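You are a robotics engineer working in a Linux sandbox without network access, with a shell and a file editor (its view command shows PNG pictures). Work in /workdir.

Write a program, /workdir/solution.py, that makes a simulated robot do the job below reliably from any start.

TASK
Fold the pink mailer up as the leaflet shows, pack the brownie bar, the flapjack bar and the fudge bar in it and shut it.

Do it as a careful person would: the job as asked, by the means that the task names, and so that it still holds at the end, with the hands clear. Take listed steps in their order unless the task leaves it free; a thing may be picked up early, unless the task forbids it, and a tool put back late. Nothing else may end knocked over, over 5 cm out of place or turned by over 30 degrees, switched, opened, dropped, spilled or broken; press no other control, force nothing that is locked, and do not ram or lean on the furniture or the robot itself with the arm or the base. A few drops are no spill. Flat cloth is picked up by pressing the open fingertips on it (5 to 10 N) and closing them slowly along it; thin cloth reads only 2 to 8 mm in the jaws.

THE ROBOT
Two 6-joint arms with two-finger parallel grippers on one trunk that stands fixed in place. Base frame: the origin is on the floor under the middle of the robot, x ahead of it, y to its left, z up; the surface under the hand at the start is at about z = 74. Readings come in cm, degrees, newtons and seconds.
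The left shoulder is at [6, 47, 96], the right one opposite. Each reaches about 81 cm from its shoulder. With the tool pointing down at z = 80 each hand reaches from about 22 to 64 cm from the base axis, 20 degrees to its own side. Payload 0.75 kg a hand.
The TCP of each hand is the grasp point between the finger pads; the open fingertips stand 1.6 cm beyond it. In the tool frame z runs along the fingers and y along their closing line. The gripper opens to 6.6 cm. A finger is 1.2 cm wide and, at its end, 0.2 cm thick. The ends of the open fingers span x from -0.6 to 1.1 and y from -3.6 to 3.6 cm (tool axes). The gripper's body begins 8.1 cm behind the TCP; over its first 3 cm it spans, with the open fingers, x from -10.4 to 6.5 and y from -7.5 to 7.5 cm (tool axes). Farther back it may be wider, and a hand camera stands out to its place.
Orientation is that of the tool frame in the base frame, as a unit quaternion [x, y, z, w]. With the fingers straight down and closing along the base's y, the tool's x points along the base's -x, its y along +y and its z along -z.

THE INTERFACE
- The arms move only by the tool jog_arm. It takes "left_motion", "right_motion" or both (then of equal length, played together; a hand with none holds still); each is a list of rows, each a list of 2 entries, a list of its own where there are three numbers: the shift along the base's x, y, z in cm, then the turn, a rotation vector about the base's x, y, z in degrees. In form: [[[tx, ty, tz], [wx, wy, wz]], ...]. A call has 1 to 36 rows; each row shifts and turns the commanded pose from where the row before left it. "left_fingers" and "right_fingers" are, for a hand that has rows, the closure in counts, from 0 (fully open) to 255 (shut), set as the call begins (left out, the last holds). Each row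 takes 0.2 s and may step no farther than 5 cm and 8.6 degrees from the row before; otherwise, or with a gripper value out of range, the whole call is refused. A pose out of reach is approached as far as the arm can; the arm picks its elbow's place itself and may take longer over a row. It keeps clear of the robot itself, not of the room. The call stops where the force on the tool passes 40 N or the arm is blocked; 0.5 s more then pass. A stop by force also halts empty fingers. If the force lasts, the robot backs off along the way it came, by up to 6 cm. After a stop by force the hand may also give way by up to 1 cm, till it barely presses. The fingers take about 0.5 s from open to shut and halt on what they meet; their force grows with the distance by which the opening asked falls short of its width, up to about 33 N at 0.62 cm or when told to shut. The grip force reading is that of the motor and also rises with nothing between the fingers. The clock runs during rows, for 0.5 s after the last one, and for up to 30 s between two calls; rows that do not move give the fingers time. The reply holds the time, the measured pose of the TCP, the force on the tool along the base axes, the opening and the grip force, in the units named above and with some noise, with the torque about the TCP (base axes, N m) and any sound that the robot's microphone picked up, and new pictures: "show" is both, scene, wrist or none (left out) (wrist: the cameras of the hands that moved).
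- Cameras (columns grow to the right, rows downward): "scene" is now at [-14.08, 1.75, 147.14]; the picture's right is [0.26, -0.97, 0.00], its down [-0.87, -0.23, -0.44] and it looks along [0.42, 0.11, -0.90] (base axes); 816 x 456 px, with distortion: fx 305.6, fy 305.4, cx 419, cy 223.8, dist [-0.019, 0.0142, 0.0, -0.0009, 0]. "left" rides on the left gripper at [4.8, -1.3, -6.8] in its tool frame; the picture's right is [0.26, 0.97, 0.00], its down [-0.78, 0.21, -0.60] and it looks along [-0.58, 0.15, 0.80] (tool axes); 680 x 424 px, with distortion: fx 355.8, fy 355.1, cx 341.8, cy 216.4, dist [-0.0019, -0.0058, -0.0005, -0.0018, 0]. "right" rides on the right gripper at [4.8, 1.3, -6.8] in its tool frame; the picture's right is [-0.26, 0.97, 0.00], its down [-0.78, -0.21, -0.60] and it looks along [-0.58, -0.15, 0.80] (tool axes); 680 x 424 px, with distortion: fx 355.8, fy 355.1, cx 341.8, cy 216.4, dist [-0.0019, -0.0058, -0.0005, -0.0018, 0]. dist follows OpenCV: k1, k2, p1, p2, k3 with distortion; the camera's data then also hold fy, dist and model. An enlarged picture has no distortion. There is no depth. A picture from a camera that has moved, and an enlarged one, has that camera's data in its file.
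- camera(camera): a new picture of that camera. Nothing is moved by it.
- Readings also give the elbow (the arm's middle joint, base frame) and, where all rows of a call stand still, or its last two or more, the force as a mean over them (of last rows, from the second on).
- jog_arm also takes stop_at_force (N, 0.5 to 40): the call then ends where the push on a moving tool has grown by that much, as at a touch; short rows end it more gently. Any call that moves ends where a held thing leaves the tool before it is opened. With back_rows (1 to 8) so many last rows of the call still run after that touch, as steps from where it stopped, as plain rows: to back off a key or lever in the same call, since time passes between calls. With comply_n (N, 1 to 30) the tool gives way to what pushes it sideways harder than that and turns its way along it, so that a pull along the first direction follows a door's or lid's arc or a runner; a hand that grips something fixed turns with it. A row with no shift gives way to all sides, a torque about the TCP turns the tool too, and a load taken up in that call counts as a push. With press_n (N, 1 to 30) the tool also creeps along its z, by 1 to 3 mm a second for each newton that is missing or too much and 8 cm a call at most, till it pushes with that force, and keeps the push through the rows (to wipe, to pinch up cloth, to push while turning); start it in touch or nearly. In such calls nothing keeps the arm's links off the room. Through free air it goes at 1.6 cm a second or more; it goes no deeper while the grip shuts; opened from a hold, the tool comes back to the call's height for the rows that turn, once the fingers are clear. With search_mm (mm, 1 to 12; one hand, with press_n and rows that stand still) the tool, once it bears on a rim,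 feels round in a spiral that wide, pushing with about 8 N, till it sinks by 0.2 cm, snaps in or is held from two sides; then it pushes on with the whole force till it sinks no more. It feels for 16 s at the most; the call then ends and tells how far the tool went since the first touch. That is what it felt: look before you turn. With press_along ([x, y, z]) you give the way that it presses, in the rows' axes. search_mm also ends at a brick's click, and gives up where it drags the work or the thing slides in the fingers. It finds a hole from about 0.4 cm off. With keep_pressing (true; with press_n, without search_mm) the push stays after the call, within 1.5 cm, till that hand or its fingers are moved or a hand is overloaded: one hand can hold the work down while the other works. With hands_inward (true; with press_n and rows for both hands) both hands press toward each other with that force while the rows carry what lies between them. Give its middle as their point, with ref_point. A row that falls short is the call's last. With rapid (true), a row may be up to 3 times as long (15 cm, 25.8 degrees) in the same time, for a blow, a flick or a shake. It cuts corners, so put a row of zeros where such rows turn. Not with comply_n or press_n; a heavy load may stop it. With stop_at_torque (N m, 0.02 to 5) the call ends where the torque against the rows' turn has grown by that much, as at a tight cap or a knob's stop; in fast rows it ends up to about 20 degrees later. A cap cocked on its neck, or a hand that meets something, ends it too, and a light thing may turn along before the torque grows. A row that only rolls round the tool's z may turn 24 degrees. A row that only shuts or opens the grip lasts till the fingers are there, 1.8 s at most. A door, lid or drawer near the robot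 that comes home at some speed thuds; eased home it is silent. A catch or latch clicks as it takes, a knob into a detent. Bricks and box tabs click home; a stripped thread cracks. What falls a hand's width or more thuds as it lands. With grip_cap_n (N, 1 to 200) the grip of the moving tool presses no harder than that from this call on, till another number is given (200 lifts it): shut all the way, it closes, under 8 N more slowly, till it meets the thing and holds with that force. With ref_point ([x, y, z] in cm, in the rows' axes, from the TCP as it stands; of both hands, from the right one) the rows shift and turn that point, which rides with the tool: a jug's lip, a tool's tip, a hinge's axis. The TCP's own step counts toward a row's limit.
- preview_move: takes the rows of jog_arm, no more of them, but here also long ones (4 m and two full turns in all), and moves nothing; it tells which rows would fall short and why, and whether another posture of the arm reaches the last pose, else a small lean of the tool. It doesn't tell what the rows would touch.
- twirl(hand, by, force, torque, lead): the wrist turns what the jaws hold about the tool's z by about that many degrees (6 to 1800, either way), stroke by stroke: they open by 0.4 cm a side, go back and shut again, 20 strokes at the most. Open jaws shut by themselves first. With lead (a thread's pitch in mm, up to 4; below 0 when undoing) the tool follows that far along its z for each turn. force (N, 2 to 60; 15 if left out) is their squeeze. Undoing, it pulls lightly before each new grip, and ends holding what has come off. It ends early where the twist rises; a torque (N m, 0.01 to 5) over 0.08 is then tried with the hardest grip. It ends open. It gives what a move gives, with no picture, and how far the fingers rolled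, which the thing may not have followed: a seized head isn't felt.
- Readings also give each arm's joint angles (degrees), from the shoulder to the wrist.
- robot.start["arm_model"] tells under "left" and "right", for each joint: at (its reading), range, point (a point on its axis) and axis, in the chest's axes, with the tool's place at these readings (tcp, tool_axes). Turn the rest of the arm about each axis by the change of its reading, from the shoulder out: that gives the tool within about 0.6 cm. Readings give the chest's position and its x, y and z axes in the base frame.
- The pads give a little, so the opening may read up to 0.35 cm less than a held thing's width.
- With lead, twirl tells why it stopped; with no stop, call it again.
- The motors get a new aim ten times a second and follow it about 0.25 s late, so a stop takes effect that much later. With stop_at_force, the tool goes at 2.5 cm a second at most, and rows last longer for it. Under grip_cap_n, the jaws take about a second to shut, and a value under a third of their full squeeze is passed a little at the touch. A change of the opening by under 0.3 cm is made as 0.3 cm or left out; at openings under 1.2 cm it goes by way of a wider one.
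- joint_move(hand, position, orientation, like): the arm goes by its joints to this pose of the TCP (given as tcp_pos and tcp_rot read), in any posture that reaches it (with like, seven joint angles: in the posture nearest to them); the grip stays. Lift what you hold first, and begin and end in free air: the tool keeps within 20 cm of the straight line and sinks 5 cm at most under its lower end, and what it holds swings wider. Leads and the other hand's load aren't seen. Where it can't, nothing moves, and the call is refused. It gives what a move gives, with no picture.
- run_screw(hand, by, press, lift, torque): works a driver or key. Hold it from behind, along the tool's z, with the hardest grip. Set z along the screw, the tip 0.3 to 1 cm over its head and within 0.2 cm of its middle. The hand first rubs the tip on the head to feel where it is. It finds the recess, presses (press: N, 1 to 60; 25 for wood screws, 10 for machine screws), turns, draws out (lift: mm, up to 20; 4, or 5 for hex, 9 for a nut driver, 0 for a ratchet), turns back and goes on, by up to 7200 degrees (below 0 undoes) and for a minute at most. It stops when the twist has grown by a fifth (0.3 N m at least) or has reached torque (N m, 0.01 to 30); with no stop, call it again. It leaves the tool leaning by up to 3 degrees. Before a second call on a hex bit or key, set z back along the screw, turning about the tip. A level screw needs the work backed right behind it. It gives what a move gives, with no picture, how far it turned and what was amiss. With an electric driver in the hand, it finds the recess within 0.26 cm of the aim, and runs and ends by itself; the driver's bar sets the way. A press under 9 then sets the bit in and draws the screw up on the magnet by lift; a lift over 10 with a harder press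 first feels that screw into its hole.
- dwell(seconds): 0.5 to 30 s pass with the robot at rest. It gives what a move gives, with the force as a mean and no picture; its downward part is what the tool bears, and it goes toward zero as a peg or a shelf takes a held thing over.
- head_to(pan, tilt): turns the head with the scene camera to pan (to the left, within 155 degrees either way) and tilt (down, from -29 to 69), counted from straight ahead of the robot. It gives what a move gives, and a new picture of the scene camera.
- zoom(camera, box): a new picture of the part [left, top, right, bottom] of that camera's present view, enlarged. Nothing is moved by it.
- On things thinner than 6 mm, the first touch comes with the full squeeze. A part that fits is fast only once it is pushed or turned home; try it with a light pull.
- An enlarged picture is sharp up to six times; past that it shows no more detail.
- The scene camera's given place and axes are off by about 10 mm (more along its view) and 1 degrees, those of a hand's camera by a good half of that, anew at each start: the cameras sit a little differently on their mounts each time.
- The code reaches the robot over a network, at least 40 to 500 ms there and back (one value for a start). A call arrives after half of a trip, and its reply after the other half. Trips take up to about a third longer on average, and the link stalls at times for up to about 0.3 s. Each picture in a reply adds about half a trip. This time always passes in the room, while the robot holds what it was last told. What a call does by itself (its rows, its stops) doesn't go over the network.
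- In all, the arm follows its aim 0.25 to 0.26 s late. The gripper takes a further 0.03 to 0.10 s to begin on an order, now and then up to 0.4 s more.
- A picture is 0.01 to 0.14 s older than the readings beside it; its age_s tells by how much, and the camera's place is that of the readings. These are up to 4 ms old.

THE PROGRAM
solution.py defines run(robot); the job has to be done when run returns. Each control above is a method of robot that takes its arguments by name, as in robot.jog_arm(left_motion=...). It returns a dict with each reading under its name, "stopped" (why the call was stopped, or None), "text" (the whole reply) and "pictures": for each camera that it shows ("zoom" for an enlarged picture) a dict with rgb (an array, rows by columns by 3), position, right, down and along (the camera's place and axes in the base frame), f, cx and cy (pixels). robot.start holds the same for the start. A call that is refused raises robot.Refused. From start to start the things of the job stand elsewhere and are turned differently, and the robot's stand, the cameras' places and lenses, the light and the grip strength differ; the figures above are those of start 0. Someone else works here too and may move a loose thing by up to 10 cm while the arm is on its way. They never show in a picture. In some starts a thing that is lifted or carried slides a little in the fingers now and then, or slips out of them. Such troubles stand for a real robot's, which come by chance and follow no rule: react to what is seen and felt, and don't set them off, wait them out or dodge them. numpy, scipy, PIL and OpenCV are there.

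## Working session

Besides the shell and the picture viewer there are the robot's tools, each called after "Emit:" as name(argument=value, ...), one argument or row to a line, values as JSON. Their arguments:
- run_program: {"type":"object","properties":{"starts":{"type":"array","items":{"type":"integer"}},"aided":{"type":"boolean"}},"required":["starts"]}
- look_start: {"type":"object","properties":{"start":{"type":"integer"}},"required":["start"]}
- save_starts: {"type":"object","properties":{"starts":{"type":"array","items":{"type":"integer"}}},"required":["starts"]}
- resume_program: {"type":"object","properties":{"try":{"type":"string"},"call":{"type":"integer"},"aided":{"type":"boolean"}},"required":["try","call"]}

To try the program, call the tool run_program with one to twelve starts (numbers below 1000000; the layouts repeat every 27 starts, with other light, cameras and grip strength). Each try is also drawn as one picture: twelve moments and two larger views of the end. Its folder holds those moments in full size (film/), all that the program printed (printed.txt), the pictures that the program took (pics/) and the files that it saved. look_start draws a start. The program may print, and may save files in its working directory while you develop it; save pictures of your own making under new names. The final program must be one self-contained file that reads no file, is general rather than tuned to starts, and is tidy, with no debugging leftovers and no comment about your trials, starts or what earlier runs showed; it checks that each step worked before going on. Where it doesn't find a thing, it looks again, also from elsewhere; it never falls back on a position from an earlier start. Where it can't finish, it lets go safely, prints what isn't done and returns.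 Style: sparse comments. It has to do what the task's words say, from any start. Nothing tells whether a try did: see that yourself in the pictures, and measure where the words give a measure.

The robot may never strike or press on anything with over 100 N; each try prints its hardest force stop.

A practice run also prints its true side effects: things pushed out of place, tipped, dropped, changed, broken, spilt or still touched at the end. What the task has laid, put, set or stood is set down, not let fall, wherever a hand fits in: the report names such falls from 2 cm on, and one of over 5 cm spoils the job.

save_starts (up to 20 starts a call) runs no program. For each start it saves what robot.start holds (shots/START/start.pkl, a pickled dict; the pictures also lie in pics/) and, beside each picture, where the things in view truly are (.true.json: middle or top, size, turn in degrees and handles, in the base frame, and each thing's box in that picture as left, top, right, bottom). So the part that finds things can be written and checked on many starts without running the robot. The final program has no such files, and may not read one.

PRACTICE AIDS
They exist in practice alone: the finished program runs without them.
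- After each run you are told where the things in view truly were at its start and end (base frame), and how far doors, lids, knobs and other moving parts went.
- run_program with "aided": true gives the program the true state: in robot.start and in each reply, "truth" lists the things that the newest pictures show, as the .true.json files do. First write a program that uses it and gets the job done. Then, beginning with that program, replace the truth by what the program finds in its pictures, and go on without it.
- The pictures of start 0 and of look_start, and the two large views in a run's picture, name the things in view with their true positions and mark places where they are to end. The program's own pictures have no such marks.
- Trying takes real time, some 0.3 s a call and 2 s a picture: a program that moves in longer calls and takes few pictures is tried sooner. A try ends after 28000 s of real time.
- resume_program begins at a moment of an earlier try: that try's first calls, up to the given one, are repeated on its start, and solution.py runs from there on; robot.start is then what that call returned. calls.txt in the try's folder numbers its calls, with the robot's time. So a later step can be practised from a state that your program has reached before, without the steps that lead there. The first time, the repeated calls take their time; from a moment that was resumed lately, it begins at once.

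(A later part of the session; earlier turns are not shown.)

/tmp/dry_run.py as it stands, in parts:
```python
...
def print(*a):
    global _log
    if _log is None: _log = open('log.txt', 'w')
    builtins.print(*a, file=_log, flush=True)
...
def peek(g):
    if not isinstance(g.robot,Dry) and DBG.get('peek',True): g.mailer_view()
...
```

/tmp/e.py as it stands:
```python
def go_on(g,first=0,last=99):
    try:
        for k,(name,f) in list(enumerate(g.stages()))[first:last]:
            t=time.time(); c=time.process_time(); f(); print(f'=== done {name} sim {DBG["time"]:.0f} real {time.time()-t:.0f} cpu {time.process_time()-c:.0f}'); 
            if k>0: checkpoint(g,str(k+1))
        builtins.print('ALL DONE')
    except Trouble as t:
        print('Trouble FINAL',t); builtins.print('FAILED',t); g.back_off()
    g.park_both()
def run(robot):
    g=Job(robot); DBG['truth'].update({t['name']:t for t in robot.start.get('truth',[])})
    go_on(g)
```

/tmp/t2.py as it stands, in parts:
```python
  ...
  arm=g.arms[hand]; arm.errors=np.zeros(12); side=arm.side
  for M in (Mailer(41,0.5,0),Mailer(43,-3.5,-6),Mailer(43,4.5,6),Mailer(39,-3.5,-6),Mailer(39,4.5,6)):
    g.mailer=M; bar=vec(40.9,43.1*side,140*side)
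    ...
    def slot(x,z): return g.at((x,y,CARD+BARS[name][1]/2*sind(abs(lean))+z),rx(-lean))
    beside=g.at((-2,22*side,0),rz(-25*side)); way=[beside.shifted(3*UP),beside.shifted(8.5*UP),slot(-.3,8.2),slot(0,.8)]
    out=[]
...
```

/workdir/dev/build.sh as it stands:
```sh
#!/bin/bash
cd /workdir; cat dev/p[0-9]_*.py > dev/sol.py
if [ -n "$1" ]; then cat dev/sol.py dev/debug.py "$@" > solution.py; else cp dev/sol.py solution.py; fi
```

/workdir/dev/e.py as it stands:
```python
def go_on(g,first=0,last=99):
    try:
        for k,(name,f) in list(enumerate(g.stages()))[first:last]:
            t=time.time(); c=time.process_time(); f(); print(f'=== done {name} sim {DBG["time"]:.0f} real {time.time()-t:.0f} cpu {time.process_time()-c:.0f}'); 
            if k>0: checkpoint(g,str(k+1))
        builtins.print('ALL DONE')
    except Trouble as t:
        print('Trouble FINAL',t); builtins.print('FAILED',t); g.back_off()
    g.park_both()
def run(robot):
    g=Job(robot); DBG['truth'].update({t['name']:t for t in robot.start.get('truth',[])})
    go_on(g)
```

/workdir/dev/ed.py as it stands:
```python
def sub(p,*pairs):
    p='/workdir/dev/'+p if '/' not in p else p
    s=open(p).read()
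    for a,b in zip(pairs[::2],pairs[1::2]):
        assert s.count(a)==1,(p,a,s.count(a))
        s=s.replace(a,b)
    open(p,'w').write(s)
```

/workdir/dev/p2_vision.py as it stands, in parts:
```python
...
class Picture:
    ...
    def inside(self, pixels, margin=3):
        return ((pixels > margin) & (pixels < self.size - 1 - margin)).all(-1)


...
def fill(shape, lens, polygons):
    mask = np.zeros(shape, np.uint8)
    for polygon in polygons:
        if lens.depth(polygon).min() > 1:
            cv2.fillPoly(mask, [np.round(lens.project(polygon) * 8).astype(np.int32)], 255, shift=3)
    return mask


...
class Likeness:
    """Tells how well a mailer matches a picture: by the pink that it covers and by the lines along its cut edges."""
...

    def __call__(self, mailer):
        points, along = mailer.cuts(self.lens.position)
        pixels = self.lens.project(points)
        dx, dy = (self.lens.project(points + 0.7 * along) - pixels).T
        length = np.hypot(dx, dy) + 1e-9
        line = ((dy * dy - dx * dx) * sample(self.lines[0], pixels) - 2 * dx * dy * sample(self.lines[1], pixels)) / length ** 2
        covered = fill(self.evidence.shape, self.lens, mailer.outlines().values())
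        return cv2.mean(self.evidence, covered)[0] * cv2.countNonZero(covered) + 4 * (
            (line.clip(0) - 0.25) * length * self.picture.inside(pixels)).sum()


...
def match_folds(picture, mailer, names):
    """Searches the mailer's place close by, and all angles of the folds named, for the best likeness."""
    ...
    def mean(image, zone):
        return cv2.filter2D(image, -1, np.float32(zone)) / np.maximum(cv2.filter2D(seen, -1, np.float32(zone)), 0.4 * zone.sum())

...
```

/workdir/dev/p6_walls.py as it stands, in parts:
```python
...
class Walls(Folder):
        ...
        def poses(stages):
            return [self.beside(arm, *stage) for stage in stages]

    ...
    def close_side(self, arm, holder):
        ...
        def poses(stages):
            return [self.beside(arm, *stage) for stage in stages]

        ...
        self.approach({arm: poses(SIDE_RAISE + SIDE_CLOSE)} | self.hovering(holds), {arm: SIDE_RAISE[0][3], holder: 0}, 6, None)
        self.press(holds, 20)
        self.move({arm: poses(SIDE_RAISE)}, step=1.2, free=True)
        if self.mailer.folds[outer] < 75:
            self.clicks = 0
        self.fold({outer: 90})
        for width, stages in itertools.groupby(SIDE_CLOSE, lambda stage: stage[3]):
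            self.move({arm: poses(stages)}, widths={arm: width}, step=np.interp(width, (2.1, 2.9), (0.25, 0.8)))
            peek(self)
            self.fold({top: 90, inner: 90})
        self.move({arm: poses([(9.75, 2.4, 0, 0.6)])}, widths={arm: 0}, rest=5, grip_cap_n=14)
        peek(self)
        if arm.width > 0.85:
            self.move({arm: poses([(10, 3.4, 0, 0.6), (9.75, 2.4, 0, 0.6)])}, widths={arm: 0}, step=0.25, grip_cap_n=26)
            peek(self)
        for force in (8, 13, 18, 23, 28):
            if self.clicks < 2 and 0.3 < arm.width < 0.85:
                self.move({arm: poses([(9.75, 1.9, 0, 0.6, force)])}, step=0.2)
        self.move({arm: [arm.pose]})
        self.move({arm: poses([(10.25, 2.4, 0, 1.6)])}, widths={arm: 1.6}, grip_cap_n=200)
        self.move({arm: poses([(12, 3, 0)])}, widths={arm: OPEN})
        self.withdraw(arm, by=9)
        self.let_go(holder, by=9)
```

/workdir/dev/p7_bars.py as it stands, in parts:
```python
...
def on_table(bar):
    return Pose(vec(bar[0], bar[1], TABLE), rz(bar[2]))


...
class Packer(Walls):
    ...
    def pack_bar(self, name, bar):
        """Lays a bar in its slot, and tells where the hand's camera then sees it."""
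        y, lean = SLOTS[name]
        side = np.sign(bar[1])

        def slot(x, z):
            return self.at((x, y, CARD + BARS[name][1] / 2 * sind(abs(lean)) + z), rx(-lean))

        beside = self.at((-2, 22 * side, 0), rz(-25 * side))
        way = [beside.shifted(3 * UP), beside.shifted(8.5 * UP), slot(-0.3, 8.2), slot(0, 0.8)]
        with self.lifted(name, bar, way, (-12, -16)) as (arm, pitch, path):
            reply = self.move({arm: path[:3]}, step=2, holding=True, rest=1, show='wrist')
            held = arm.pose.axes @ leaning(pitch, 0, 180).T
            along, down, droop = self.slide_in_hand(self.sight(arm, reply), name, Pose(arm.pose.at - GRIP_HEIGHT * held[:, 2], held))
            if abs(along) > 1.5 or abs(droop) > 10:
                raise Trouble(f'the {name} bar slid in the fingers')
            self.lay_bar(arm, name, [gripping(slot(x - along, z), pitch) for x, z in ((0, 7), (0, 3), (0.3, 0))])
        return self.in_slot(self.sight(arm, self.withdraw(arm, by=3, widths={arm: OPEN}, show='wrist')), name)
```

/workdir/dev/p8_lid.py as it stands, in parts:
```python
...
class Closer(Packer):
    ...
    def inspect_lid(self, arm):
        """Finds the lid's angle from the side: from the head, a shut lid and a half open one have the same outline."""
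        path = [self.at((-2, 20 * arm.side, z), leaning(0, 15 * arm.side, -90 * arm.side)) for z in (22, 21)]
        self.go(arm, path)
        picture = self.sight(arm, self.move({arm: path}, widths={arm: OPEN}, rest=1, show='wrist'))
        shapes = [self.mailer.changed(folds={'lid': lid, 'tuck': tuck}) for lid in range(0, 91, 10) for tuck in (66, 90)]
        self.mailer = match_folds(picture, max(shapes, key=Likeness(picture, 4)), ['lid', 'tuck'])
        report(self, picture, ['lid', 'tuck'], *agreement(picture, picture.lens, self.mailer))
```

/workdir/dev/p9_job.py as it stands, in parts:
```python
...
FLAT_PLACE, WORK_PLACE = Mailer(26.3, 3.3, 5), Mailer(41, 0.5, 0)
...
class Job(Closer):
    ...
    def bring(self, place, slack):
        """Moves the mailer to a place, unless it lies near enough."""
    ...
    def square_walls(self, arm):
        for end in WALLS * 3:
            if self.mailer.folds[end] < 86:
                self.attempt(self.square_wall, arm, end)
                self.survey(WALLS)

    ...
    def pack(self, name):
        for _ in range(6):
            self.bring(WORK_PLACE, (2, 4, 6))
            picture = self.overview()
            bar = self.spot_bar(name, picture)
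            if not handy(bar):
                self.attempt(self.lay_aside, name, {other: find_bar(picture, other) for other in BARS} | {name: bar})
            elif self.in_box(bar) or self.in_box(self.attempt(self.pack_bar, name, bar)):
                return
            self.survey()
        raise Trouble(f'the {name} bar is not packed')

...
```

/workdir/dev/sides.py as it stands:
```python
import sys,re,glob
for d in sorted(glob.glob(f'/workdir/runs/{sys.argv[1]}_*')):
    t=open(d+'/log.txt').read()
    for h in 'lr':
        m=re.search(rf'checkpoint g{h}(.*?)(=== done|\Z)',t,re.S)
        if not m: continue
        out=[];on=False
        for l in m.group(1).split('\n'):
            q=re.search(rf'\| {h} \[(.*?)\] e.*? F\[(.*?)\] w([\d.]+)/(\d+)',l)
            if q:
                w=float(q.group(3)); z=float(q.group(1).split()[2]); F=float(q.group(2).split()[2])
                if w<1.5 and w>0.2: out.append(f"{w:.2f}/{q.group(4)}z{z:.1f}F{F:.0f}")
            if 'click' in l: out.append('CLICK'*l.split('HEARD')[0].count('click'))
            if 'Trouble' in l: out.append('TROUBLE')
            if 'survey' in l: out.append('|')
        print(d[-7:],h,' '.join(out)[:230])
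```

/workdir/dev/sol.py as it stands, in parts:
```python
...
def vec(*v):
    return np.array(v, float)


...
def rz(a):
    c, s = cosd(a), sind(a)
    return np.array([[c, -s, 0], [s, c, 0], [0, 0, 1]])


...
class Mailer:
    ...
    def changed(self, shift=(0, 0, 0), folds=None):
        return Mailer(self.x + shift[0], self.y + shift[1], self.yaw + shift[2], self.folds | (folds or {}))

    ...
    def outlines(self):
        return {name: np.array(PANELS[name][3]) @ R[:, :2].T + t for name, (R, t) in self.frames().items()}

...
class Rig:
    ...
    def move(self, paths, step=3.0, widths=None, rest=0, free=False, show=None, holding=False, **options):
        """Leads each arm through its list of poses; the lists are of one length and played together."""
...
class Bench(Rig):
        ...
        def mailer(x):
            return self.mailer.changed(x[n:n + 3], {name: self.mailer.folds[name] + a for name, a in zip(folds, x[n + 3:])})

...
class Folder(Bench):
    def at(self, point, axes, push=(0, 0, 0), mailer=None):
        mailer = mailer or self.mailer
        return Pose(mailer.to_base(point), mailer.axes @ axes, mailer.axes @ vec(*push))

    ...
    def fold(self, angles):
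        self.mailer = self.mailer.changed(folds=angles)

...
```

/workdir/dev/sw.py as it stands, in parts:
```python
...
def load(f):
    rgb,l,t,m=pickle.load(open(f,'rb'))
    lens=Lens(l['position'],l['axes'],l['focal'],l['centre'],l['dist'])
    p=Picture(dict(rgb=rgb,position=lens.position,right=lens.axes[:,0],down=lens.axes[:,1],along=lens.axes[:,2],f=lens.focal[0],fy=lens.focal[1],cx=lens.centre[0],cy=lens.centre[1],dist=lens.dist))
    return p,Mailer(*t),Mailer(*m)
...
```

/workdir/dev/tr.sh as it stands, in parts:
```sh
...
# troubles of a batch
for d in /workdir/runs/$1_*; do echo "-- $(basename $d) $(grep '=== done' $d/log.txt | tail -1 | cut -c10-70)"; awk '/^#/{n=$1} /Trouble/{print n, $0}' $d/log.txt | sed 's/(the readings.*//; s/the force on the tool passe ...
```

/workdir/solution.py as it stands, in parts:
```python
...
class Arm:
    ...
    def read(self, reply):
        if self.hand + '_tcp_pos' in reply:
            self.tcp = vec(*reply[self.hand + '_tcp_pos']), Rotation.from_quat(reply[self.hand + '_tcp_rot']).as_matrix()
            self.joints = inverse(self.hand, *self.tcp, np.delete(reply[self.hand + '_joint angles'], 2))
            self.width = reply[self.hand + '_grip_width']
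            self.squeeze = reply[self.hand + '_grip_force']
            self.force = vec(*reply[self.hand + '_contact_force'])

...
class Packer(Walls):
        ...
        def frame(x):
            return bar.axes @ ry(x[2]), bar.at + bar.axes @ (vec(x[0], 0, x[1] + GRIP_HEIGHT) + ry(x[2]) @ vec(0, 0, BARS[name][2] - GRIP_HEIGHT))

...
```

```bash
cd /workdir; cat > /tmp/s1.py <<'E'
from ed import sub
sub('p2_vision.py',
"""    def __call__(self, mailer):
""","""    def cover(self, mailer):
        covered = fill(self.evidence.shape, self.lens, mailer.outlines().values())
        return cv2.mean(self.evidence, covered)[0] * cv2.countNonZero(covered)

    def __call__(self, mailer):
""",
"""        covered = fill(self.evidence.shape, self.lens, mailer.outlines().values())
        return cv2.mean(self.evidence, covered)[0] * cv2.countNonZero(covered) + 4 * (
            (line.clip(0) - 0.25) * length * self.picture.inside(pixels)).sum()
""","""        return self.cover(mailer) + 4 * ((line.clip(0) - 0.25) * length * self.picture.inside(pixels)).sum()
""")
sub('p8_lid.py',
"""        shapes = [self.mailer.changed(folds={'lid': lid, 'tuck': tuck}) for lid in range(0, 91, 10) for tuck in (66, 90)]
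        self.mailer = match_folds(picture, max(shapes, key=Likeness(picture, 4)), ['lid', 'tuck'])
""","""        shapes = [self.mailer.changed(folds={'lid': lid, 'tuck': tuck}) for lid in range(90, -1, -3) for tuck in (90, 78, 66)]
        self.mailer = max(shapes, key=Likeness(picture, 4).cover)
""")
sub('p6_walls.py',
"""        self.move({arm: poses([(9.75, 2.4, 0, 0.6)])}, widths={arm: 0}, rest=5, grip_cap_n=14)
        peek(self)
        if arm.width > 0.85:
            self.move({arm: poses([(10, 3.4, 0, 0.6), (9.75, 2.4, 0, 0.6)])}, widths={arm: 0}, step=0.25, grip_cap_n=26)
            peek(self)
""","""        pinch = poses([(9.75, 2.4, 0, 0.6)])
        self.move({arm: pinch}, widths={arm: 0}, rest=5, grip_cap_n=14)
        if arm.width > 0.85:
            # A firm lift frees tabs that stick on the floor. For the push, the jaws have to slide on the outer wall again.
            self.move({arm: poses([(10, 3.4, 0, 0.6)]) + pinch}, widths={arm: 0}, step=0.25, grip_cap_n=26)
            self.move({arm: pinch}, widths={arm: 0}, rest=4, grip_cap_n=13)
        peek(self)
""",
"""            peek(self)
            self.fold({top: 90, inner: 90})
""","""            self.fold({top: 90, inner: 90})
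""")
sub('p7_bars.py',"beside = self.at((-2, 22 * side, 0), rz(-25 * side))","beside = on_table(vec(39, self.mailer.y + 22 * side, -23 * side))")
sub('p9_job.py',"self.bring(WORK_PLACE, (2, 4, 6))","self.bring(WORK_PLACE, (1.5, 2.5, 4))")
E
dev/py /tmp/s1.py; dev/build.sh /tmp/e.py; cat > /tmp/t1.py <<'E'
import glob,pickle
from sw import *
prev=None;out=[]
for f in sorted(glob.glob('/workdir/runs/066_*/sw_*.pkl')):
    rgb=pickle.load(open(f,'rb'))[0]
    if rgb.shape[1]==680:
        p=load(f)[0]; m=load(prev)[2]
        b=max([m.changed(folds={'lid': lid, 'tuck': tuck}) for lid in range(90, -1, -3) for tuck in (90, 78, 66)],key=Likeness(p,4).cover)
        out.append((b.folds['lid'],b.folds['tuck']))
    prev=f
print(out)
E
dev/py /tmp/t1.py; sed -i 's/beside=g.at((-2,22\*side,0),rz(-25\*side))/beside=on_table(vec(39,M.y+22*side,-23*side))/; s/Mailer(43,-3.5,-6),Mailer(43,4.5,6),Mailer(39,-3.5,-6),Mailer(39,4.5,6)/Mailer(42.5,-2,-4),Mailer(42.5,3,4),Mailer(39.5,-2,-4),Mailer(39.5,3,4)/; s/,Q\[3:\])/)/' /tmp/t2.py; cd /tmp; python3 /tmp/t2.py
```

```text
[(90, 90), (90, 90), (90, 90), (90, 90), (90, 90), (90, 90), (90, 90), (90, 90), (90, 90), (90, 90), (90, 90), (90, 90), (90, 90), (90, 90), (90, 90), (90, 90), (87, 90), (87, 90), (87, 90), (90, 90), (90, 90)]
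brownie left 41 0.5 0 ['13/56', '14/55', '14/54']
brownie left 42.5 -2 -4 ['14/58', '14/57', '14/56']
brownie left 42.5 3 4 ['9/55', '12/54', '13/53']
brownie left 39.5 -2 -4 ['14/57', '14/56', '14/55']
brownie left 39.5 3 4 ['9/53', '12/52', '13/51']
fudge right 41 0.5 0 ['14/56', '14/55', '14/54']
fudge right 42.5 -2 -4 ['11/55', '14/54', '14/53']
fudge right 42.5 3 4 ['14/59', '14/58', '14/57']
fudge right 39.5 -2 -4 ['11/53', '14/53', '14/52']
fudge right 39.5 3 4 ['14/57', '14/56', '14/55']
flapjack right 41 0.5 0 ['14/56', '14/55', '14/55']
flapjack right 42.5 -2 -4 ['11/55', '14/55', '14/54']
flapjack right 42.5 3 4 ['14/59', '14/58', '14/57']
flapjack right 39.5 -2 -4 ['11/54', '14/53', '14/52']
flapjack right 39.5 3 4 ['14/57', '14/57', '14/56']
fudge left 41 0.5 0 ['13/57', '14/56', '14/55']
fudge left 42.5 -2 -4 ['14/59', '14/58', '14/58']
fudge left 42.5 3 4 ['9/56', '12/55', '13/54']
fudge left 39.5 -2 -4 ['14/58', '14/57', '14/56']
fudge left 39.5 3 4 ['9/54', '12/53', '13/53']
brownie right 41 0.5 0 ['14/57', '14/56', '14/56']
brownie right 42.5 -2 -4 ['11/56', '14/55', '14/55']
brownie right 42.5 3 4 ['14/60', '14/59', '14/58']
brownie right 39.5 -2 -4 ['11/54', '14/54', '14/53']
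brownie right 39.5 3 4 ['14/58', '14/57', '14/57']
```

```bash
cd /workdir; awk '/checkpoint gl/,/done the left/' runs/066_start7/log.txt | grep -E "##|survey|Trouble" | sed 's/  */ /g; s/Lid=[-0-9.]* //; s/, 74.1\]/]/' | cut -c1-150 | head -30; echo; for s in 1 3 4 7 11 20 21 23 25 26; do echo -n "$s: "; grep -E "=== done" runs/066_start$s/log.txt | sed 's/.* sim \([0-9]*\) .*/\1/' | tr '\n' ' '; echo; done
```

```text
 ## [[40.5, -0.2] -3 t0] lt=35 li=11 lw=0.4
 survey [41.15 -0.26 -3.69] off [ 0.65 -0.06 -0.69] (239, 10) B:86 F:87
 ## [[40.6, -0.3] -5 t0] lt=35 li=11 lw=0.4
 survey [41.24 -0.43 -5.88] off [ 0.64 -0.13 -0.88] (238, 9) B:86 F:87
 ## [[40.7, -0.7] -6 t0] lt=35 li=11 lw=0.4
 survey [41.41 -0.77 -6.71] off [ 0.71 -0.07 -0.71] (237, 11) B:86 F:86
 ## [[40.8, -0.7] -6 t0] F=87 B=84 lfe=93 rfe=90 lbe=92 rbe=90 lo=90 lt=77 li=23 rt=0.4
 ## [[40.8, -0.7] -6 t0] F=87 B=84 lfe=95 rfe=90 lbe=92 rbe=90 lo=90 lt=90 li=42 rt=0.4
 ## [[40.8, -0.7] -6 t0] F=87 B=86 lfe=90 rfe=90 lbe=90 rbe=90 lo=90 lt=99 li=59 rt=0.4
 ## [[40.8, -0.7] -6 t0] F=87 B=85 lfe=90 rfe=90 lbe=90 rbe=90 lo=89 lt=94 li=73 rt=0.4
 ## [[40.8, -0.5] -6 t0] F=87 B=85 lfe=92 rfe=90 lbe=92 rbe=90 lo=90 lt=82 li=87 rt=0.4
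 ## [[40.8, -0.5] -6 t0] F=87 B=85 lfe=92 rfe=90 lbe=92 rbe=90 lo=90 lt=82 li=88 rt=0.4
 ## [[40.9, -0.5] -7 t0] F=87 B=85 lfe=90 rfe=90 lbe=90 rbe=90 lo=90 lt=73 li=108 rt=0.4
 ## [[41.0, -0.6] -7 t0] rfe=90 rbe=90 lt=88 rt=0.4 lw=0.4 rw=-0.6
 survey [41.64 -0.69 -7.53] off [ 0.64 -0.09 -0.53] (248, 12) lo:90 lt:90 li:108 B:88 F:88 rbe:90 rfe:89

1: 34 120 488 630 737 837 
3: 36 103 470 601 721 842 879 919 958 
4: 33 122 459 603 753 897 
7: 33 140 501 641 836 964 1000 1038 1076 1296 
11: 34 63 460 604 717 856 891 925 960 
20: 35 129 450 573 693 797 833 871 909 1181 
21: 33 146 475 599 728 901 937 974 1012 1234 
23: 38 139 512 651 795 946 986 1044 1085 
25: 37 106 429 587 756 884 927 968 1009 
26: 36 132 496 783 927 1049 1088 1129 1169 1404 
```

```bash
cd /workdir; sed -i 's/for end in WALLS \* 3:/for end in WALLS * 2:/' dev/p9_job.py; dev/build.sh /tmp/e.py; python3 -c "import ast;ast.parse(open('solution.py').read())"; rm -rf bak/dev_067; cp -r dev bak/dev_067
```

```text
(no output)
```

Emit:
run_program(
  starts=[29,36,37,41,42,44,45,28,31,46,33,49],
  aided=true,
)

```text
start 29: the program ran to its end; ended at 1097 s after 474 calls; force stops 0; side effects: none; picture: runs/067_start29/film.png
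truly, at the start (base frame, cm): pink mailer middle [29.2, -6.9, 74.1], turned -68.0 degrees; brownie bar middle [45.2, 19.4, 74.9], turned -161.0 degrees; pink mailer inside top [29.6, -6.7, 74.2], turned -68.0 degrees; flapjack bar middle [35.4, -36.8, 74.8], turned 104.0 degrees; fudge bar middle [52.0, -30.3, 74.8], turned 87.0 degrees; pink mailer left back ear middle [33.2, 7.8, 74.1], turned to 0.0 degrees (shut 90.0, open 0.0); pink mailer back wall middle [37.9, -3.4, 74.1], turned to -0.0 degrees (shut 90.0, open 0.0); pink mailer left lid wing middle [42.3, 10.5, 74.1], turned to 0.0 degrees (shut 90.0, open 0.0); pink mailer left outer wall middle [24.4, 5.0, 74.1], turned to 0.0 degrees (shut 90.0, open 0.0); pink mailer lid middle [46.4, 0.1, 74.1], turned to -0.0 degrees (shut 90.0, open 0.0); pink mailer left wall top middle [23.1, 8.2, 74.1], turned to 0.0 degrees (shut 90.0, open 0.0); pink mailer left inner wall middle [21.9, 11.3, 74.1], turned to 0.0 degrees (shut 90.0, open 0.0); pink mailer right inner wall middle [36.6, -25.0, 74.1], turned to 0.0 degrees (shut 90.0, open 0.0); pink mailer tuck flap middle [54.6, 3.4, 74.1], turned to -0.0 degrees (shut 90.0, open 0.0); pink mailer right wall top middle [35.3, -21.9, 74.1], turned to 0.0 degrees (shut 90.0, open 0.0); pink mailer right back ear middle [42.2, -14.6, 74.1], turned to 0.0 degrees (shut 90.0, open 0.0)
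truly, at the end (base frame, cm): pink mailer middle [40.9, 0.6, 74.1], turned -90.0 degrees; brownie bar middle [41.4, 5.3, 75.1], turned 180.0 degrees; pink mailer inside top [41.3, 0.6, 74.2], turned -90.0 degrees; flapjack bar middle [41.5, -0.3, 75.0], turned 180.0 degrees; fudge bar middle [41.3, -5.1, 75.0], turned -179.0 degrees; pink mailer tuck flap middle [44.0, 0.6, 93.5], turned to 66.6 degrees (shut 90.0, open 0.0); pink mailer right lid wing middle [44.4, -7.9, 86.6], turned to 97.1 degrees (shut 90.0, open 0.0); pink mailer right wall top middle [40.9, -8.8, 80.5], turned to 87.6 degrees (shut 90.0, open 0.0); pink mailer left lid wing middle [44.4, 9.0, 86.6], turned to 96.8 degrees (shut 90.0, open 0.0); pink mailer lid middle [46.8, 0.6, 86.5], turned to 0.7 degrees (shut 90.0, open 0.0)
truly, parts that move: pink mailer left back ear turns from 90 (shut) to 0 (open) degrees: 0 at the start, -25.8 to 172 on the way, 89.5 at the end; pink mailer back wall turns from 90 (shut) to 0 (open) degrees: -0 at the start, -0 to 146.4 on the way, 90.6 at the end; pink mailer left lid wing turns from 90 (shut) to 0 (open) degrees: 0 at the start, 0 to 172 on the way, 96.8 at the end; pink mailer left outer wall turns from 90 (shut) to 0 (open) degrees: 0 at the start, -1.1 to 90.4 on the way, 89.6 at the end; pink mailer lid turns from 90 (shut) to 0 (open) degrees: -0 at the start, -2 to 5.1 on the way, 0.7 at the end; pink mailer left wall top turns from 90 (shut) to 0 (open) degrees: 0 at the start, -0.4 to 102.1 on the way, 87.9 at the end; pink mailer left inner wall turns from 90 (shut) to 0 (open) degrees: 0 at the start, 0 to 106.1 on the way, 92.5 at the end; pink mailer right inner wall turns from 90 (shut) to 0 (open) degrees: 0 at the start, 0 to 107.2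 on the way, 92.7 at the end
FAILED the mailer does not look as it should

start 36: the program ran to its end; ended at 1298 s after 548 calls; force stops 0; side effects: none; picture: runs/067_start36/film.png
truly, at the start (base frame, cm): pink mailer middle [31.4, 3.8, 74.1], turned -75.0 degrees; brownie bar middle [32.2, 31.6, 74.9], turned 130.0 degrees; pink mailer inside top [31.8, 3.9, 74.2], turned -75.0 degrees; flapjack bar middle [35.5, -30.2, 74.8], turned 137.0 degrees; fudge bar middle [57.6, -27.2, 74.8], turned 104.0 degrees; pink mailer left outer wall middle [28.1, 16.1, 74.1], turned to 0.0 degrees (shut 90.0, open 0.0); pink mailer left back ear middle [37.1, 17.8, 74.1], turned to 0.0 degrees (shut 90.0, open 0.0); pink mailer left wall top middle [27.2, 19.4, 74.1], turned to 0.0 degrees (shut 90.0, open 0.0); pink mailer back wall middle [40.4, 6.2, 74.1], turned to -0.0 degrees (shut 90.0, open 0.0); pink mailer left inner wall middle [26.3, 22.7, 74.1], turned to 0.0 degrees (shut 90.0, open 0.0); pink mailer right inner wall middle [36.5, -15.2, 74.1], turned to 0.0 degrees (shut 90.0, open 0.0); pink mailer right wall top middle [35.6, -11.9, 74.1], turned to 0.0 degrees (shut 90.0, open 0.0); pink mailer right front ear middle [25.7, -10.3, 74.1], turned to -0.0 degrees (shut 90.0, open 0.0); pink mailer right outer wall middle [34.7, -8.6, 74.1], turned to 0.0 degrees (shut 90.0, open 0.0); pink mailer left lid wing middle [46.5, 19.4, 74.1], turned to 0.0 degrees (shut 90.0, open 0.0); pink mailer front wall middle [22.4, 1.4, 74.1], turned to 0.0 degrees (shut 90.0, open 0.0)
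truly, at the end (base frame, cm): pink mailer middle [40.3, 1.1, 74.1], turned -87.0 degrees; pink mailer left wall top middle [39.7, 10.5, 80.5], turned to 88.1 degrees (shut 90.0, open 0.0); pink mailer left front ear middle [36.3, 10.3, 77.2], turned to 89.5 degrees (shut 90.0, open 0.0); pink mailer left outer wall middle [39.7, 10.7, 77.3], turned to 89.6 degrees (shut 90.0, open 0.0); pink mailer left inner wall middle [39.7, 10.2, 77.4], turned to 92.1 degrees (shut 90.0, open 0.0); pink mailer left lid wing middle [39.7, 9.5, 77.9], turned to 98.0 degrees (shut 90.0, open 0.0); pink mailer lid middle [40.2, 1.1, 80.3], turned to 90.8 degrees (shut 90.0, open 0.0); pink mailer right wall top middle [40.8, -8.2, 80.5], turned to 87.8 degrees (shut 90.0, open 0.0); pink mailer front wall middle [34.1, 0.8, 77.3], turned to 89.2 degrees (shut 90.0, open 0.0); pink mailer tuck flap middle [34.3, 0.8, 77.2], turned to 88.8 degrees (shut 90.0, open 0.0)
truly, parts that move: pink mailer left outer wall turns from 90 (shut) to 0 (open) degrees: 0 at the start, -1.2 to 90.5 on the way, 89.6 at the end; pink mailer left back ear turns from 90 (shut) to 0 (open) degrees: 0 at the start, -27.3 to 172 on the way, 89.5 at the end; pink mailer left wall top turns from 90 (shut) to 0 (open) degrees: 0 at the start, -2.4 to 100.9 on the way, 88.1 at the end; pink mailer back wall turns from 90 (shut) to 0 (open) degrees: -0 at the start, -0 to 146.4 on the way, 91.2 at the end; pink mailer left inner wall turns from 90 (shut) to 0 (open) degrees: 0 at the start, 0 to 107.3 on the way, 92.1 at the end; pink mailer right inner wall turns from 90 (shut) to 0 (open) degrees: 0 at the start, 0 to 107.2 on the way, 92.4 at the end; pink mailer right wall top turns from 90 (shut) to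 0 (open) degrees: 0 at the start, -0.4 to 103 on the way, 87.8 at the end; pink mailer right front ear turns from 90 (shut) to 0 (open) degrees: -0 at the start, -40 to 172 on the way, 89.6 at the end
ALL DONE

start 37: the program ran to its end; ended at 1108 s after 516 calls; force stops 0; side effects: none; picture: runs/067_start37/film.png
truly, at the start (base frame, cm): pink mailer middle [26.4, -2.3, 74.1], turned -127.0 degrees; brownie bar middle [39.7, 29.3, 74.9], turned 136.0 degrees; pink mailer inside top [26.7, -2.6, 74.2], turned -127.0 degrees; flapjack bar middle [40.9, -33.9, 74.8], turned -155.0 degrees; fudge bar middle [52.1, -22.7, 75.0], turned 171.0 degrees; pink mailer right lid wing middle [34.5, -22.5, 74.1], turned to 0.0 degrees (shut 90.0, open 0.0); pink mailer tuck flap middle [48.2, -18.9, 74.1], turned to -0.0 degrees (shut 90.0, open 0.0); pink mailer lid middle [41.1, -13.5, 74.1], turned to -0.0 degrees (shut 90.0, open 0.0); pink mailer left front ear middle [26.4, 12.8, 74.1], turned to -0.0 degrees (shut 90.0, open 0.0); pink mailer left outer wall middle [34.1, 7.9, 74.1], turned to 0.0 degrees (shut 90.0, open 0.0); pink mailer left wall top middle [36.2, 10.6, 74.1], turned to 0.0 degrees (shut 90.0, open 0.0); pink mailer front wall middle [19.0, 3.3, 74.1], turned to 0.0 degrees (shut 90.0, open 0.0); pink mailer right back ear middle [26.4, -17.5, 74.1], turned to 0.0 degrees (shut 90.0, open 0.0); pink mailer left inner wall middle [38.2, 13.3, 74.1], turned to 0.0 degrees (shut 90.0, open 0.0); pink mailer left back ear middle [40.9, 1.7, 74.1], turned to 0.0 degrees (shut 90.0, open 0.0); pink mailer back wall middle [33.8, -8.0, 74.1], turned to -0.0 degrees (shut 90.0, open 0.0)
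truly, at the end (base frame, cm): pink mailer middle [41.6, 0.9, 74.1], turned -94.0 degrees; brownie bar middle [42.5, 6.0, 75.1], turned -4.0 degrees; pink mailer inside top [42.0, 0.9, 74.2], turned -94.0 degrees; flapjack bar middle [42.1, 0.5, 75.0], turned 176.0 degrees; fudge bar middle [41.8, -4.3, 75.0], turned 178.0 degrees; pink mailer tuck flap middle [44.5, 0.7, 93.1], turned to 76.0 degrees (shut 90.0, open 0.0); pink mailer right lid wing middle [44.5, -7.8, 86.6], turned to 96.6 degrees (shut 90.0, open 0.0); pink mailer left lid wing middle [45.7, 9.1, 86.6], turned to 96.5 degrees (shut 90.0, open 0.0); pink mailer right wall top middle [41.0, -8.4, 80.5], turned to 87.7 degrees (shut 90.0, open 0.0); pink mailer lid middle [47.5, 0.5, 86.5], turned to 1.2 degrees (shut 90.0, open 0.0)
truly, parts that move: pink mailer right lid wing turns from 90 (shut) to 0 (open) degrees: 0 at the start, -1.4 to 172 on the way, 96.6 at the end; pink mailer tuck flap turns from 90 (shut) to 0 (open) degrees: -0 at the start, -0 to 137.8 on the way, 76 at the end; pink mailer lid turns from 90 (shut) to 0 (open) degrees: -0 at the start, -2 to 4.2 on the way, 1.2 at the end; pink mailer left front ear turns from 90 (shut) to 0 (open) degrees: -0 at the start, -29.2 to 172 on the way, 89.6 at the end; pink mailer left outer wall turns from 90 (shut) to 0 (open) degrees: 0 at the start, -1.3 to 90.4 on the way, 89.6 at the end; pink mailer left wall top turns from 90 (shut) to 0 (open) degrees: 0 at the start, -0.4 to 98.6 on the way, 87.9 at the end; pink mailer front wall turns from 90 (shut) to 0 (open) degrees: 0 at the start, 0 to 153.3 on the way, 90 at the end; pink mailer right back ear turns from 90 (shut) to 0 (open) degrees: 0 at the start, -1.3 to 172 on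 the way, 89.5 at the end
FAILED the right wing is not folded in

start 41: the program ran to its end; ended at 1154 s after 516 calls; force stops 0; side effects: none; picture: runs/067_start41/film.png
truly, at the start (base frame, cm): pink mailer middle [28.9, 7.9, 74.1], turned -65.0 degrees; brownie bar middle [42.4, 36.8, 74.9], turned 113.0 degrees; pink mailer inside top [29.2, 8.1, 74.2], turned -65.0 degrees; flapjack bar middle [62.9, -17.5, 74.8], turned 74.0 degrees; fudge bar middle [45.5, -16.8, 74.8], turned 137.0 degrees; pink mailer left back ear middle [32.0, 22.7, 74.1], turned to 0.0 degrees (shut 90.0, open 0.0); pink mailer left lid wing middle [41.0, 26.0, 74.1], turned to 0.0 degrees (shut 90.0, open 0.0); pink mailer back wall middle [37.3, 11.9, 74.1], turned to -0.0 degrees (shut 90.0, open 0.0); pink mailer lid middle [45.6, 15.8, 74.1], turned to -0.0 degrees (shut 90.0, open 0.0); pink mailer left outer wall middle [23.5, 19.5, 74.1], turned to 0.0 degrees (shut 90.0, open 0.0); pink mailer right front ear middle [25.7, -6.9, 74.1], turned to -0.0 degrees (shut 90.0, open 0.0); pink mailer left wall top middle [22.0, 22.6, 74.1], turned to 0.0 degrees (shut 90.0, open 0.0); pink mailer right wall top middle [35.7, -6.8, 74.1], turned to 0.0 degrees (shut 90.0, open 0.0); pink mailer left inner wall middle [20.6, 25.7, 74.1], turned to 0.0 degrees (shut 90.0, open 0.0); pink mailer right outer wall middle [34.3, -3.7, 74.1], turned to 0.0 degrees (shut 90.0, open 0.0); pink mailer right inner wall middle [37.2, -9.8, 74.1], turned to 0.0 degrees (shut 90.0, open 0.0)
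truly, at the end (base frame, cm): pink mailer middle [41.5, 0.6, 74.1], turned -89.0 degrees; pink mailer left wall top middle [41.4, 10.0, 80.5], turned to 88.6 degrees (shut 90.0, open 0.0); pink mailer left front ear middle [38.0, 10.0, 77.2], turned to 89.5 degrees (shut 90.0, open 0.0); pink mailer left outer wall middle [41.4, 10.2, 77.3], turned to 89.6 degrees (shut 90.0, open 0.0); pink mailer left inner wall middle [41.5, 9.8, 77.4], turned to 91.6 degrees (shut 90.0, open 0.0); pink mailer left lid wing middle [41.4, 9.1, 77.9], turned to 96.5 degrees (shut 90.0, open 0.0); pink mailer lid middle [41.6, 0.6, 80.3], turned to 91.5 degrees (shut 90.0, open 0.0); pink mailer right wall top middle [41.6, -8.7, 80.5], turned to 88.5 degrees (shut 90.0, open 0.0)
truly, parts that move: pink mailer left back ear turns from 90 (shut) to 0 (open) degrees: 0 at the start, -27.7 to 172 on the way, 89.5 at the end; pink mailer left lid wing turns from 90 (shut) to 0 (open) degrees: 0 at the start, -12.6 to 172 on the way, 96.5 at the end; pink mailer back wall turns from 90 (shut) to 0 (open) degrees: -0 at the start, -0 to 146.4 on the way, 90.5 at the end; pink mailer lid turns from 90 (shut) to 0 (open) degrees: -0 at the start, -2.1 to 91.5 on the way, 91.5 at the end; pink mailer left outer wall turns from 90 (shut) to 0 (open) degrees: 0 at the start, -0.8 to 90.4 on the way, 89.6 at the end; pink mailer right front ear turns from 90 (shut) to 0 (open) degrees: -0 at the start, -38.7 to 172 on the way, 89.5 at the end; pink mailer left wall top turns from 90 (shut) to 0 (open) degrees: 0 at the start, -0.5 to 103.3 on the way, 88.6 at the end; pink mailer right wall top turns from 90 (shut) to 0 (open) degrees: 0 at the start, -3.4 to 103.7 on the way, 88.5 at the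 end
ALL DONE

start 42: the program ran to its end; ended at 1224 s after 487 calls; force stops 0; side effects: none; picture: runs/067_start42/film.png
truly, at the start (base frame, cm): pink mailer middle [32.6, 2.9, 74.1], turned -51.0 degrees; brownie bar middle [51.1, 45.6, 74.9], turned 58.0 degrees; pink mailer inside top [32.9, 3.2, 74.2], turned -51.0 degrees; flapjack bar middle [28.1, -21.7, 74.8], turned 17.0 degrees; fudge bar middle [53.0, -24.1, 74.8], turned 138.0 degrees; pink mailer back wall middle [39.8, 8.8, 74.1], turned to -0.0 degrees (shut 90.0, open 0.0); pink mailer left back ear middle [32.1, 18.1, 74.1], turned to 0.0 degrees (shut 90.0, open 0.0); pink mailer left lid wing middle [40.0, 23.4, 74.1], turned to 0.0 degrees (shut 90.0, open 0.0); pink mailer lid middle [46.9, 14.6, 74.1], turned to -0.0 degrees (shut 90.0, open 0.0); pink mailer left outer wall middle [24.5, 12.9, 74.1], turned to 0.0 degrees (shut 90.0, open 0.0); pink mailer tuck flap middle [53.8, 20.2, 74.1], turned to -0.0 degrees (shut 90.0, open 0.0); pink mailer left wall top middle [22.3, 15.6, 74.1], turned to 0.0 degrees (shut 90.0, open 0.0); pink mailer right lid wing middle [54.1, 6.0, 74.1], turned to 0.0 degrees (shut 90.0, open 0.0); pink mailer right back ear middle [47.3, -0.7, 74.1], turned to 0.0 degrees (shut 90.0, open 0.0); pink mailer left inner wall middle [20.2, 18.2, 74.1], turned to 0.0 degrees (shut 90.0, open 0.0); pink mailer right front ear middle [33.0, -12.2, 74.1], turned to -0.0 degrees (shut 90.0, open 0.0)
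truly, at the end (base frame, cm): pink mailer middle [41.6, 0.6, 74.1], turned -88.0 degrees; pink mailer left wall top middle [41.3, 9.9, 80.5], turned to 87.8 degrees (shut 90.0, open 0.0); pink mailer left front ear middle [37.9, 9.8, 77.2], turned to 89.6 degrees (shut 90.0, open 0.0); pink mailer left outer wall middle [41.3, 10.2, 77.3], turned to 89.6 degrees (shut 90.0, open 0.0); pink mailer left inner wall middle [41.4, 9.7, 77.4], turned to 92.5 degrees (shut 90.0, open 0.0); pink mailer left lid wing middle [41.2, 9.0, 78.0], turned to 97.5 degrees (shut 90.0, open 0.0); pink mailer lid middle [41.6, 0.6, 80.4], turned to 90.1 degrees (shut 90.0, open 0.0); pink mailer right wall top middle [41.9, -8.8, 80.5], turned to 87.8 degrees (shut 90.0, open 0.0)
truly, parts that move: pink mailer back wall turns from 90 (shut) to 0 (open) degrees: -0 at the start, -0 to 147.7 on the way, 91.2 at the end; pink mailer left back ear turns from 90 (shut) to 0 (open) degrees: 0 at the start, -26.7 to 172 on the way, 89.5 at the end; pink mailer left lid wing turns from 90 (shut) to 0 (open) degrees: 0 at the start, -13.3 to 172 on the way, 97.5 at the end; pink mailer lid turns from 90 (shut) to 0 (open) degrees: -0 at the start, -3.4 to 90.1 on the way, 90.1 at the end; pink mailer left outer wall turns from 90 (shut) to 0 (open) degrees: 0 at the start, -1.3 to 90.4 on the way, 89.6 at the end; pink mailer tuck flap turns from 90 (shut) to 0 (open) degrees: -0 at the start, -0 to 140 on the way, 89.6 at the end; pink mailer left wall top turns from 90 (shut) to 0 (open) degrees: 0 at the start, -0.4 to 103.2 on the way, 87.8 at the end; pink mailer right lid wing turns from 90 (shut) to 0 (open) degrees: 0 at the start, 0 to 172 on the way, 97.5 at the end
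ALL DONE

start 44: the program ran to its end; ended at 1167 s after 535 calls; force stops 0; side effects: none; picture: runs/067_start44/film.png
truly, at the start (base frame, cm): pink mailer middle [27.2, -13.8, 74.1], turned -113.0 degrees; brownie bar middle [42.0, 21.7, 74.9], turned 102.0 degrees; pink mailer inside top [27.6, -13.9, 74.2], turned -113.0 degrees; flapjack bar middle [54.1, -42.4, 74.8], turned 173.0 degrees; fudge bar middle [60.4, -26.1, 74.8], turned -35.0 degrees; pink mailer left outer wall middle [32.1, -2.0, 74.1], turned to 0.0 degrees (shut 90.0, open 0.0); pink mailer left wall top middle [33.4, 1.2, 74.1], turned to 0.0 degrees (shut 90.0, open 0.0); pink mailer left front ear middle [23.4, 0.9, 74.1], turned to -0.0 degrees (shut 90.0, open 0.0); pink mailer left inner wall middle [34.7, 4.3, 74.1], turned to 0.0 degrees (shut 90.0, open 0.0); pink mailer left back ear middle [40.3, -6.2, 74.1], turned to 0.0 degrees (shut 90.0, open 0.0); pink mailer front wall middle [18.6, -10.2, 74.1], turned to 0.0 degrees (shut 90.0, open 0.0); pink mailer back wall middle [35.8, -17.4, 74.1], turned to -0.0 degrees (shut 90.0, open 0.0); pink mailer right lid wing middle [40.1, -31.3, 74.1], turned to 0.0 degrees (shut 90.0, open 0.0); pink mailer left lid wing middle [48.7, -10.7, 74.1], turned to 0.0 degrees (shut 90.0, open 0.0); pink mailer right back ear middle [31.0, -28.4, 74.1], turned to 0.0 degrees (shut 90.0, open 0.0); pink mailer lid middle [44.2, -20.9, 74.1], turned to -0.0 degrees (shut 90.0, open 0.0)
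truly, at the end (base frame, cm): pink mailer middle [40.7, 0.4, 74.1], turned -88.0 degrees; pink mailer left wall top middle [40.4, 9.8, 80.5], turned to 87.8 degrees (shut 90.0, open 0.0); pink mailer left front ear middle [37.0, 9.7, 77.2], turned to 89.6 degrees (shut 90.0, open 0.0); pink mailer left outer wall middle [40.4, 10.0, 77.3], turned to 89.6 degrees (shut 90.0, open 0.0); pink mailer left inner wall middle [40.4, 9.6, 77.4], turned to 92.5 degrees (shut 90.0, open 0.0); pink mailer left lid wing middle [40.3, 8.9, 77.9], turned to 96.6 degrees (shut 90.0, open 0.0); pink mailer right wall top middle [41.0, -8.9, 80.5], turned to 88.4 degrees (shut 90.0, open 0.0); pink mailer lid middle [40.7, 0.4, 80.3], turned to 90.9 degrees (shut 90.0, open 0.0)
truly, parts that move: pink mailer left outer wall turns from 90 (shut) to 0 (open) degrees: 0 at the start, -1.3 to 90.5 on the way, 89.6 at the end; pink mailer left wall top turns from 90 (shut) to 0 (open) degrees: 0 at the start, -1.6 to 103.3 on the way, 87.8 at the end; pink mailer left front ear turns from 90 (shut) to 0 (open) degrees: -0 at the start, -28.1 to 172 on the way, 89.6 at the end; pink mailer left inner wall turns from 90 (shut) to 0 (open) degrees: 0 at the start, 0 to 107.6 on the way, 92.5 at the end; pink mailer left back ear turns from 90 (shut) to 0 (open) degrees: 0 at the start, -28.6 to 172 on the way, 89.5 at the end; pink mailer front wall turns from 90 (shut) to 0 (open) degrees: 0 at the start, 0 to 153.1 on the way, 89.3 at the end; pink mailer back wall turns from 90 (shut) to 0 (open) degrees: -0 at the start, -0 to 145.9 on the way, 91 at the end; pink mailer right lid wing turns from 90 (shut) to 0 (open) degrees: 0 at the start, 0 to 172 on the way, 96.5 at the end
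ALL DONE

start 45: the program ran to its end; ended at 1143 s after 499 calls; force stops 0; side effects: none; picture: runs/067_start45/film.png
truly, at the start (base frame, cm): pink mailer middle [31.1, -3.2, 74.1], turned -58.0 degrees; brownie bar middle [34.8, 39.9, 74.9], turned -109.0 degrees; pink mailer inside top [31.4, -3.0, 74.2], turned -58.0 degrees; flapjack bar middle [23.6, -31.4, 74.8], turned -111.0 degrees; fudge bar middle [40.8, -41.4, 74.8], turned -129.0 degrees; pink mailer left back ear middle [32.5, 11.8, 74.1], turned to 0.0 degrees (shut 90.0, open 0.0); pink mailer left lid wing middle [41.0, 16.1, 74.1], turned to 0.0 degrees (shut 90.0, open 0.0); pink mailer back wall middle [39.0, 1.7, 74.1], turned to -0.0 degrees (shut 90.0, open 0.0); pink mailer left outer wall middle [24.3, 7.6, 74.1], turned to 0.0 degrees (shut 90.0, open 0.0); pink mailer left wall top middle [22.5, 10.5, 74.1], turned to 0.0 degrees (shut 90.0, open 0.0); pink mailer lid middle [46.8, 6.5, 74.1], turned to -0.0 degrees (shut 90.0, open 0.0); pink mailer left inner wall middle [20.7, 13.4, 74.1], turned to 0.0 degrees (shut 90.0, open 0.0); pink mailer tuck flap middle [54.3, 11.2, 74.1], turned to -0.0 degrees (shut 90.0, open 0.0); pink mailer front wall middle [23.2, -8.1, 74.1], turned to 0.0 degrees (shut 90.0, open 0.0); pink mailer right inner wall middle [41.4, -19.9, 74.1], turned to 0.0 degrees (shut 90.0, open 0.0); pink mailer right front ear middle [29.7, -18.3, 74.1], turned to -0.0 degrees (shut 90.0, open 0.0)
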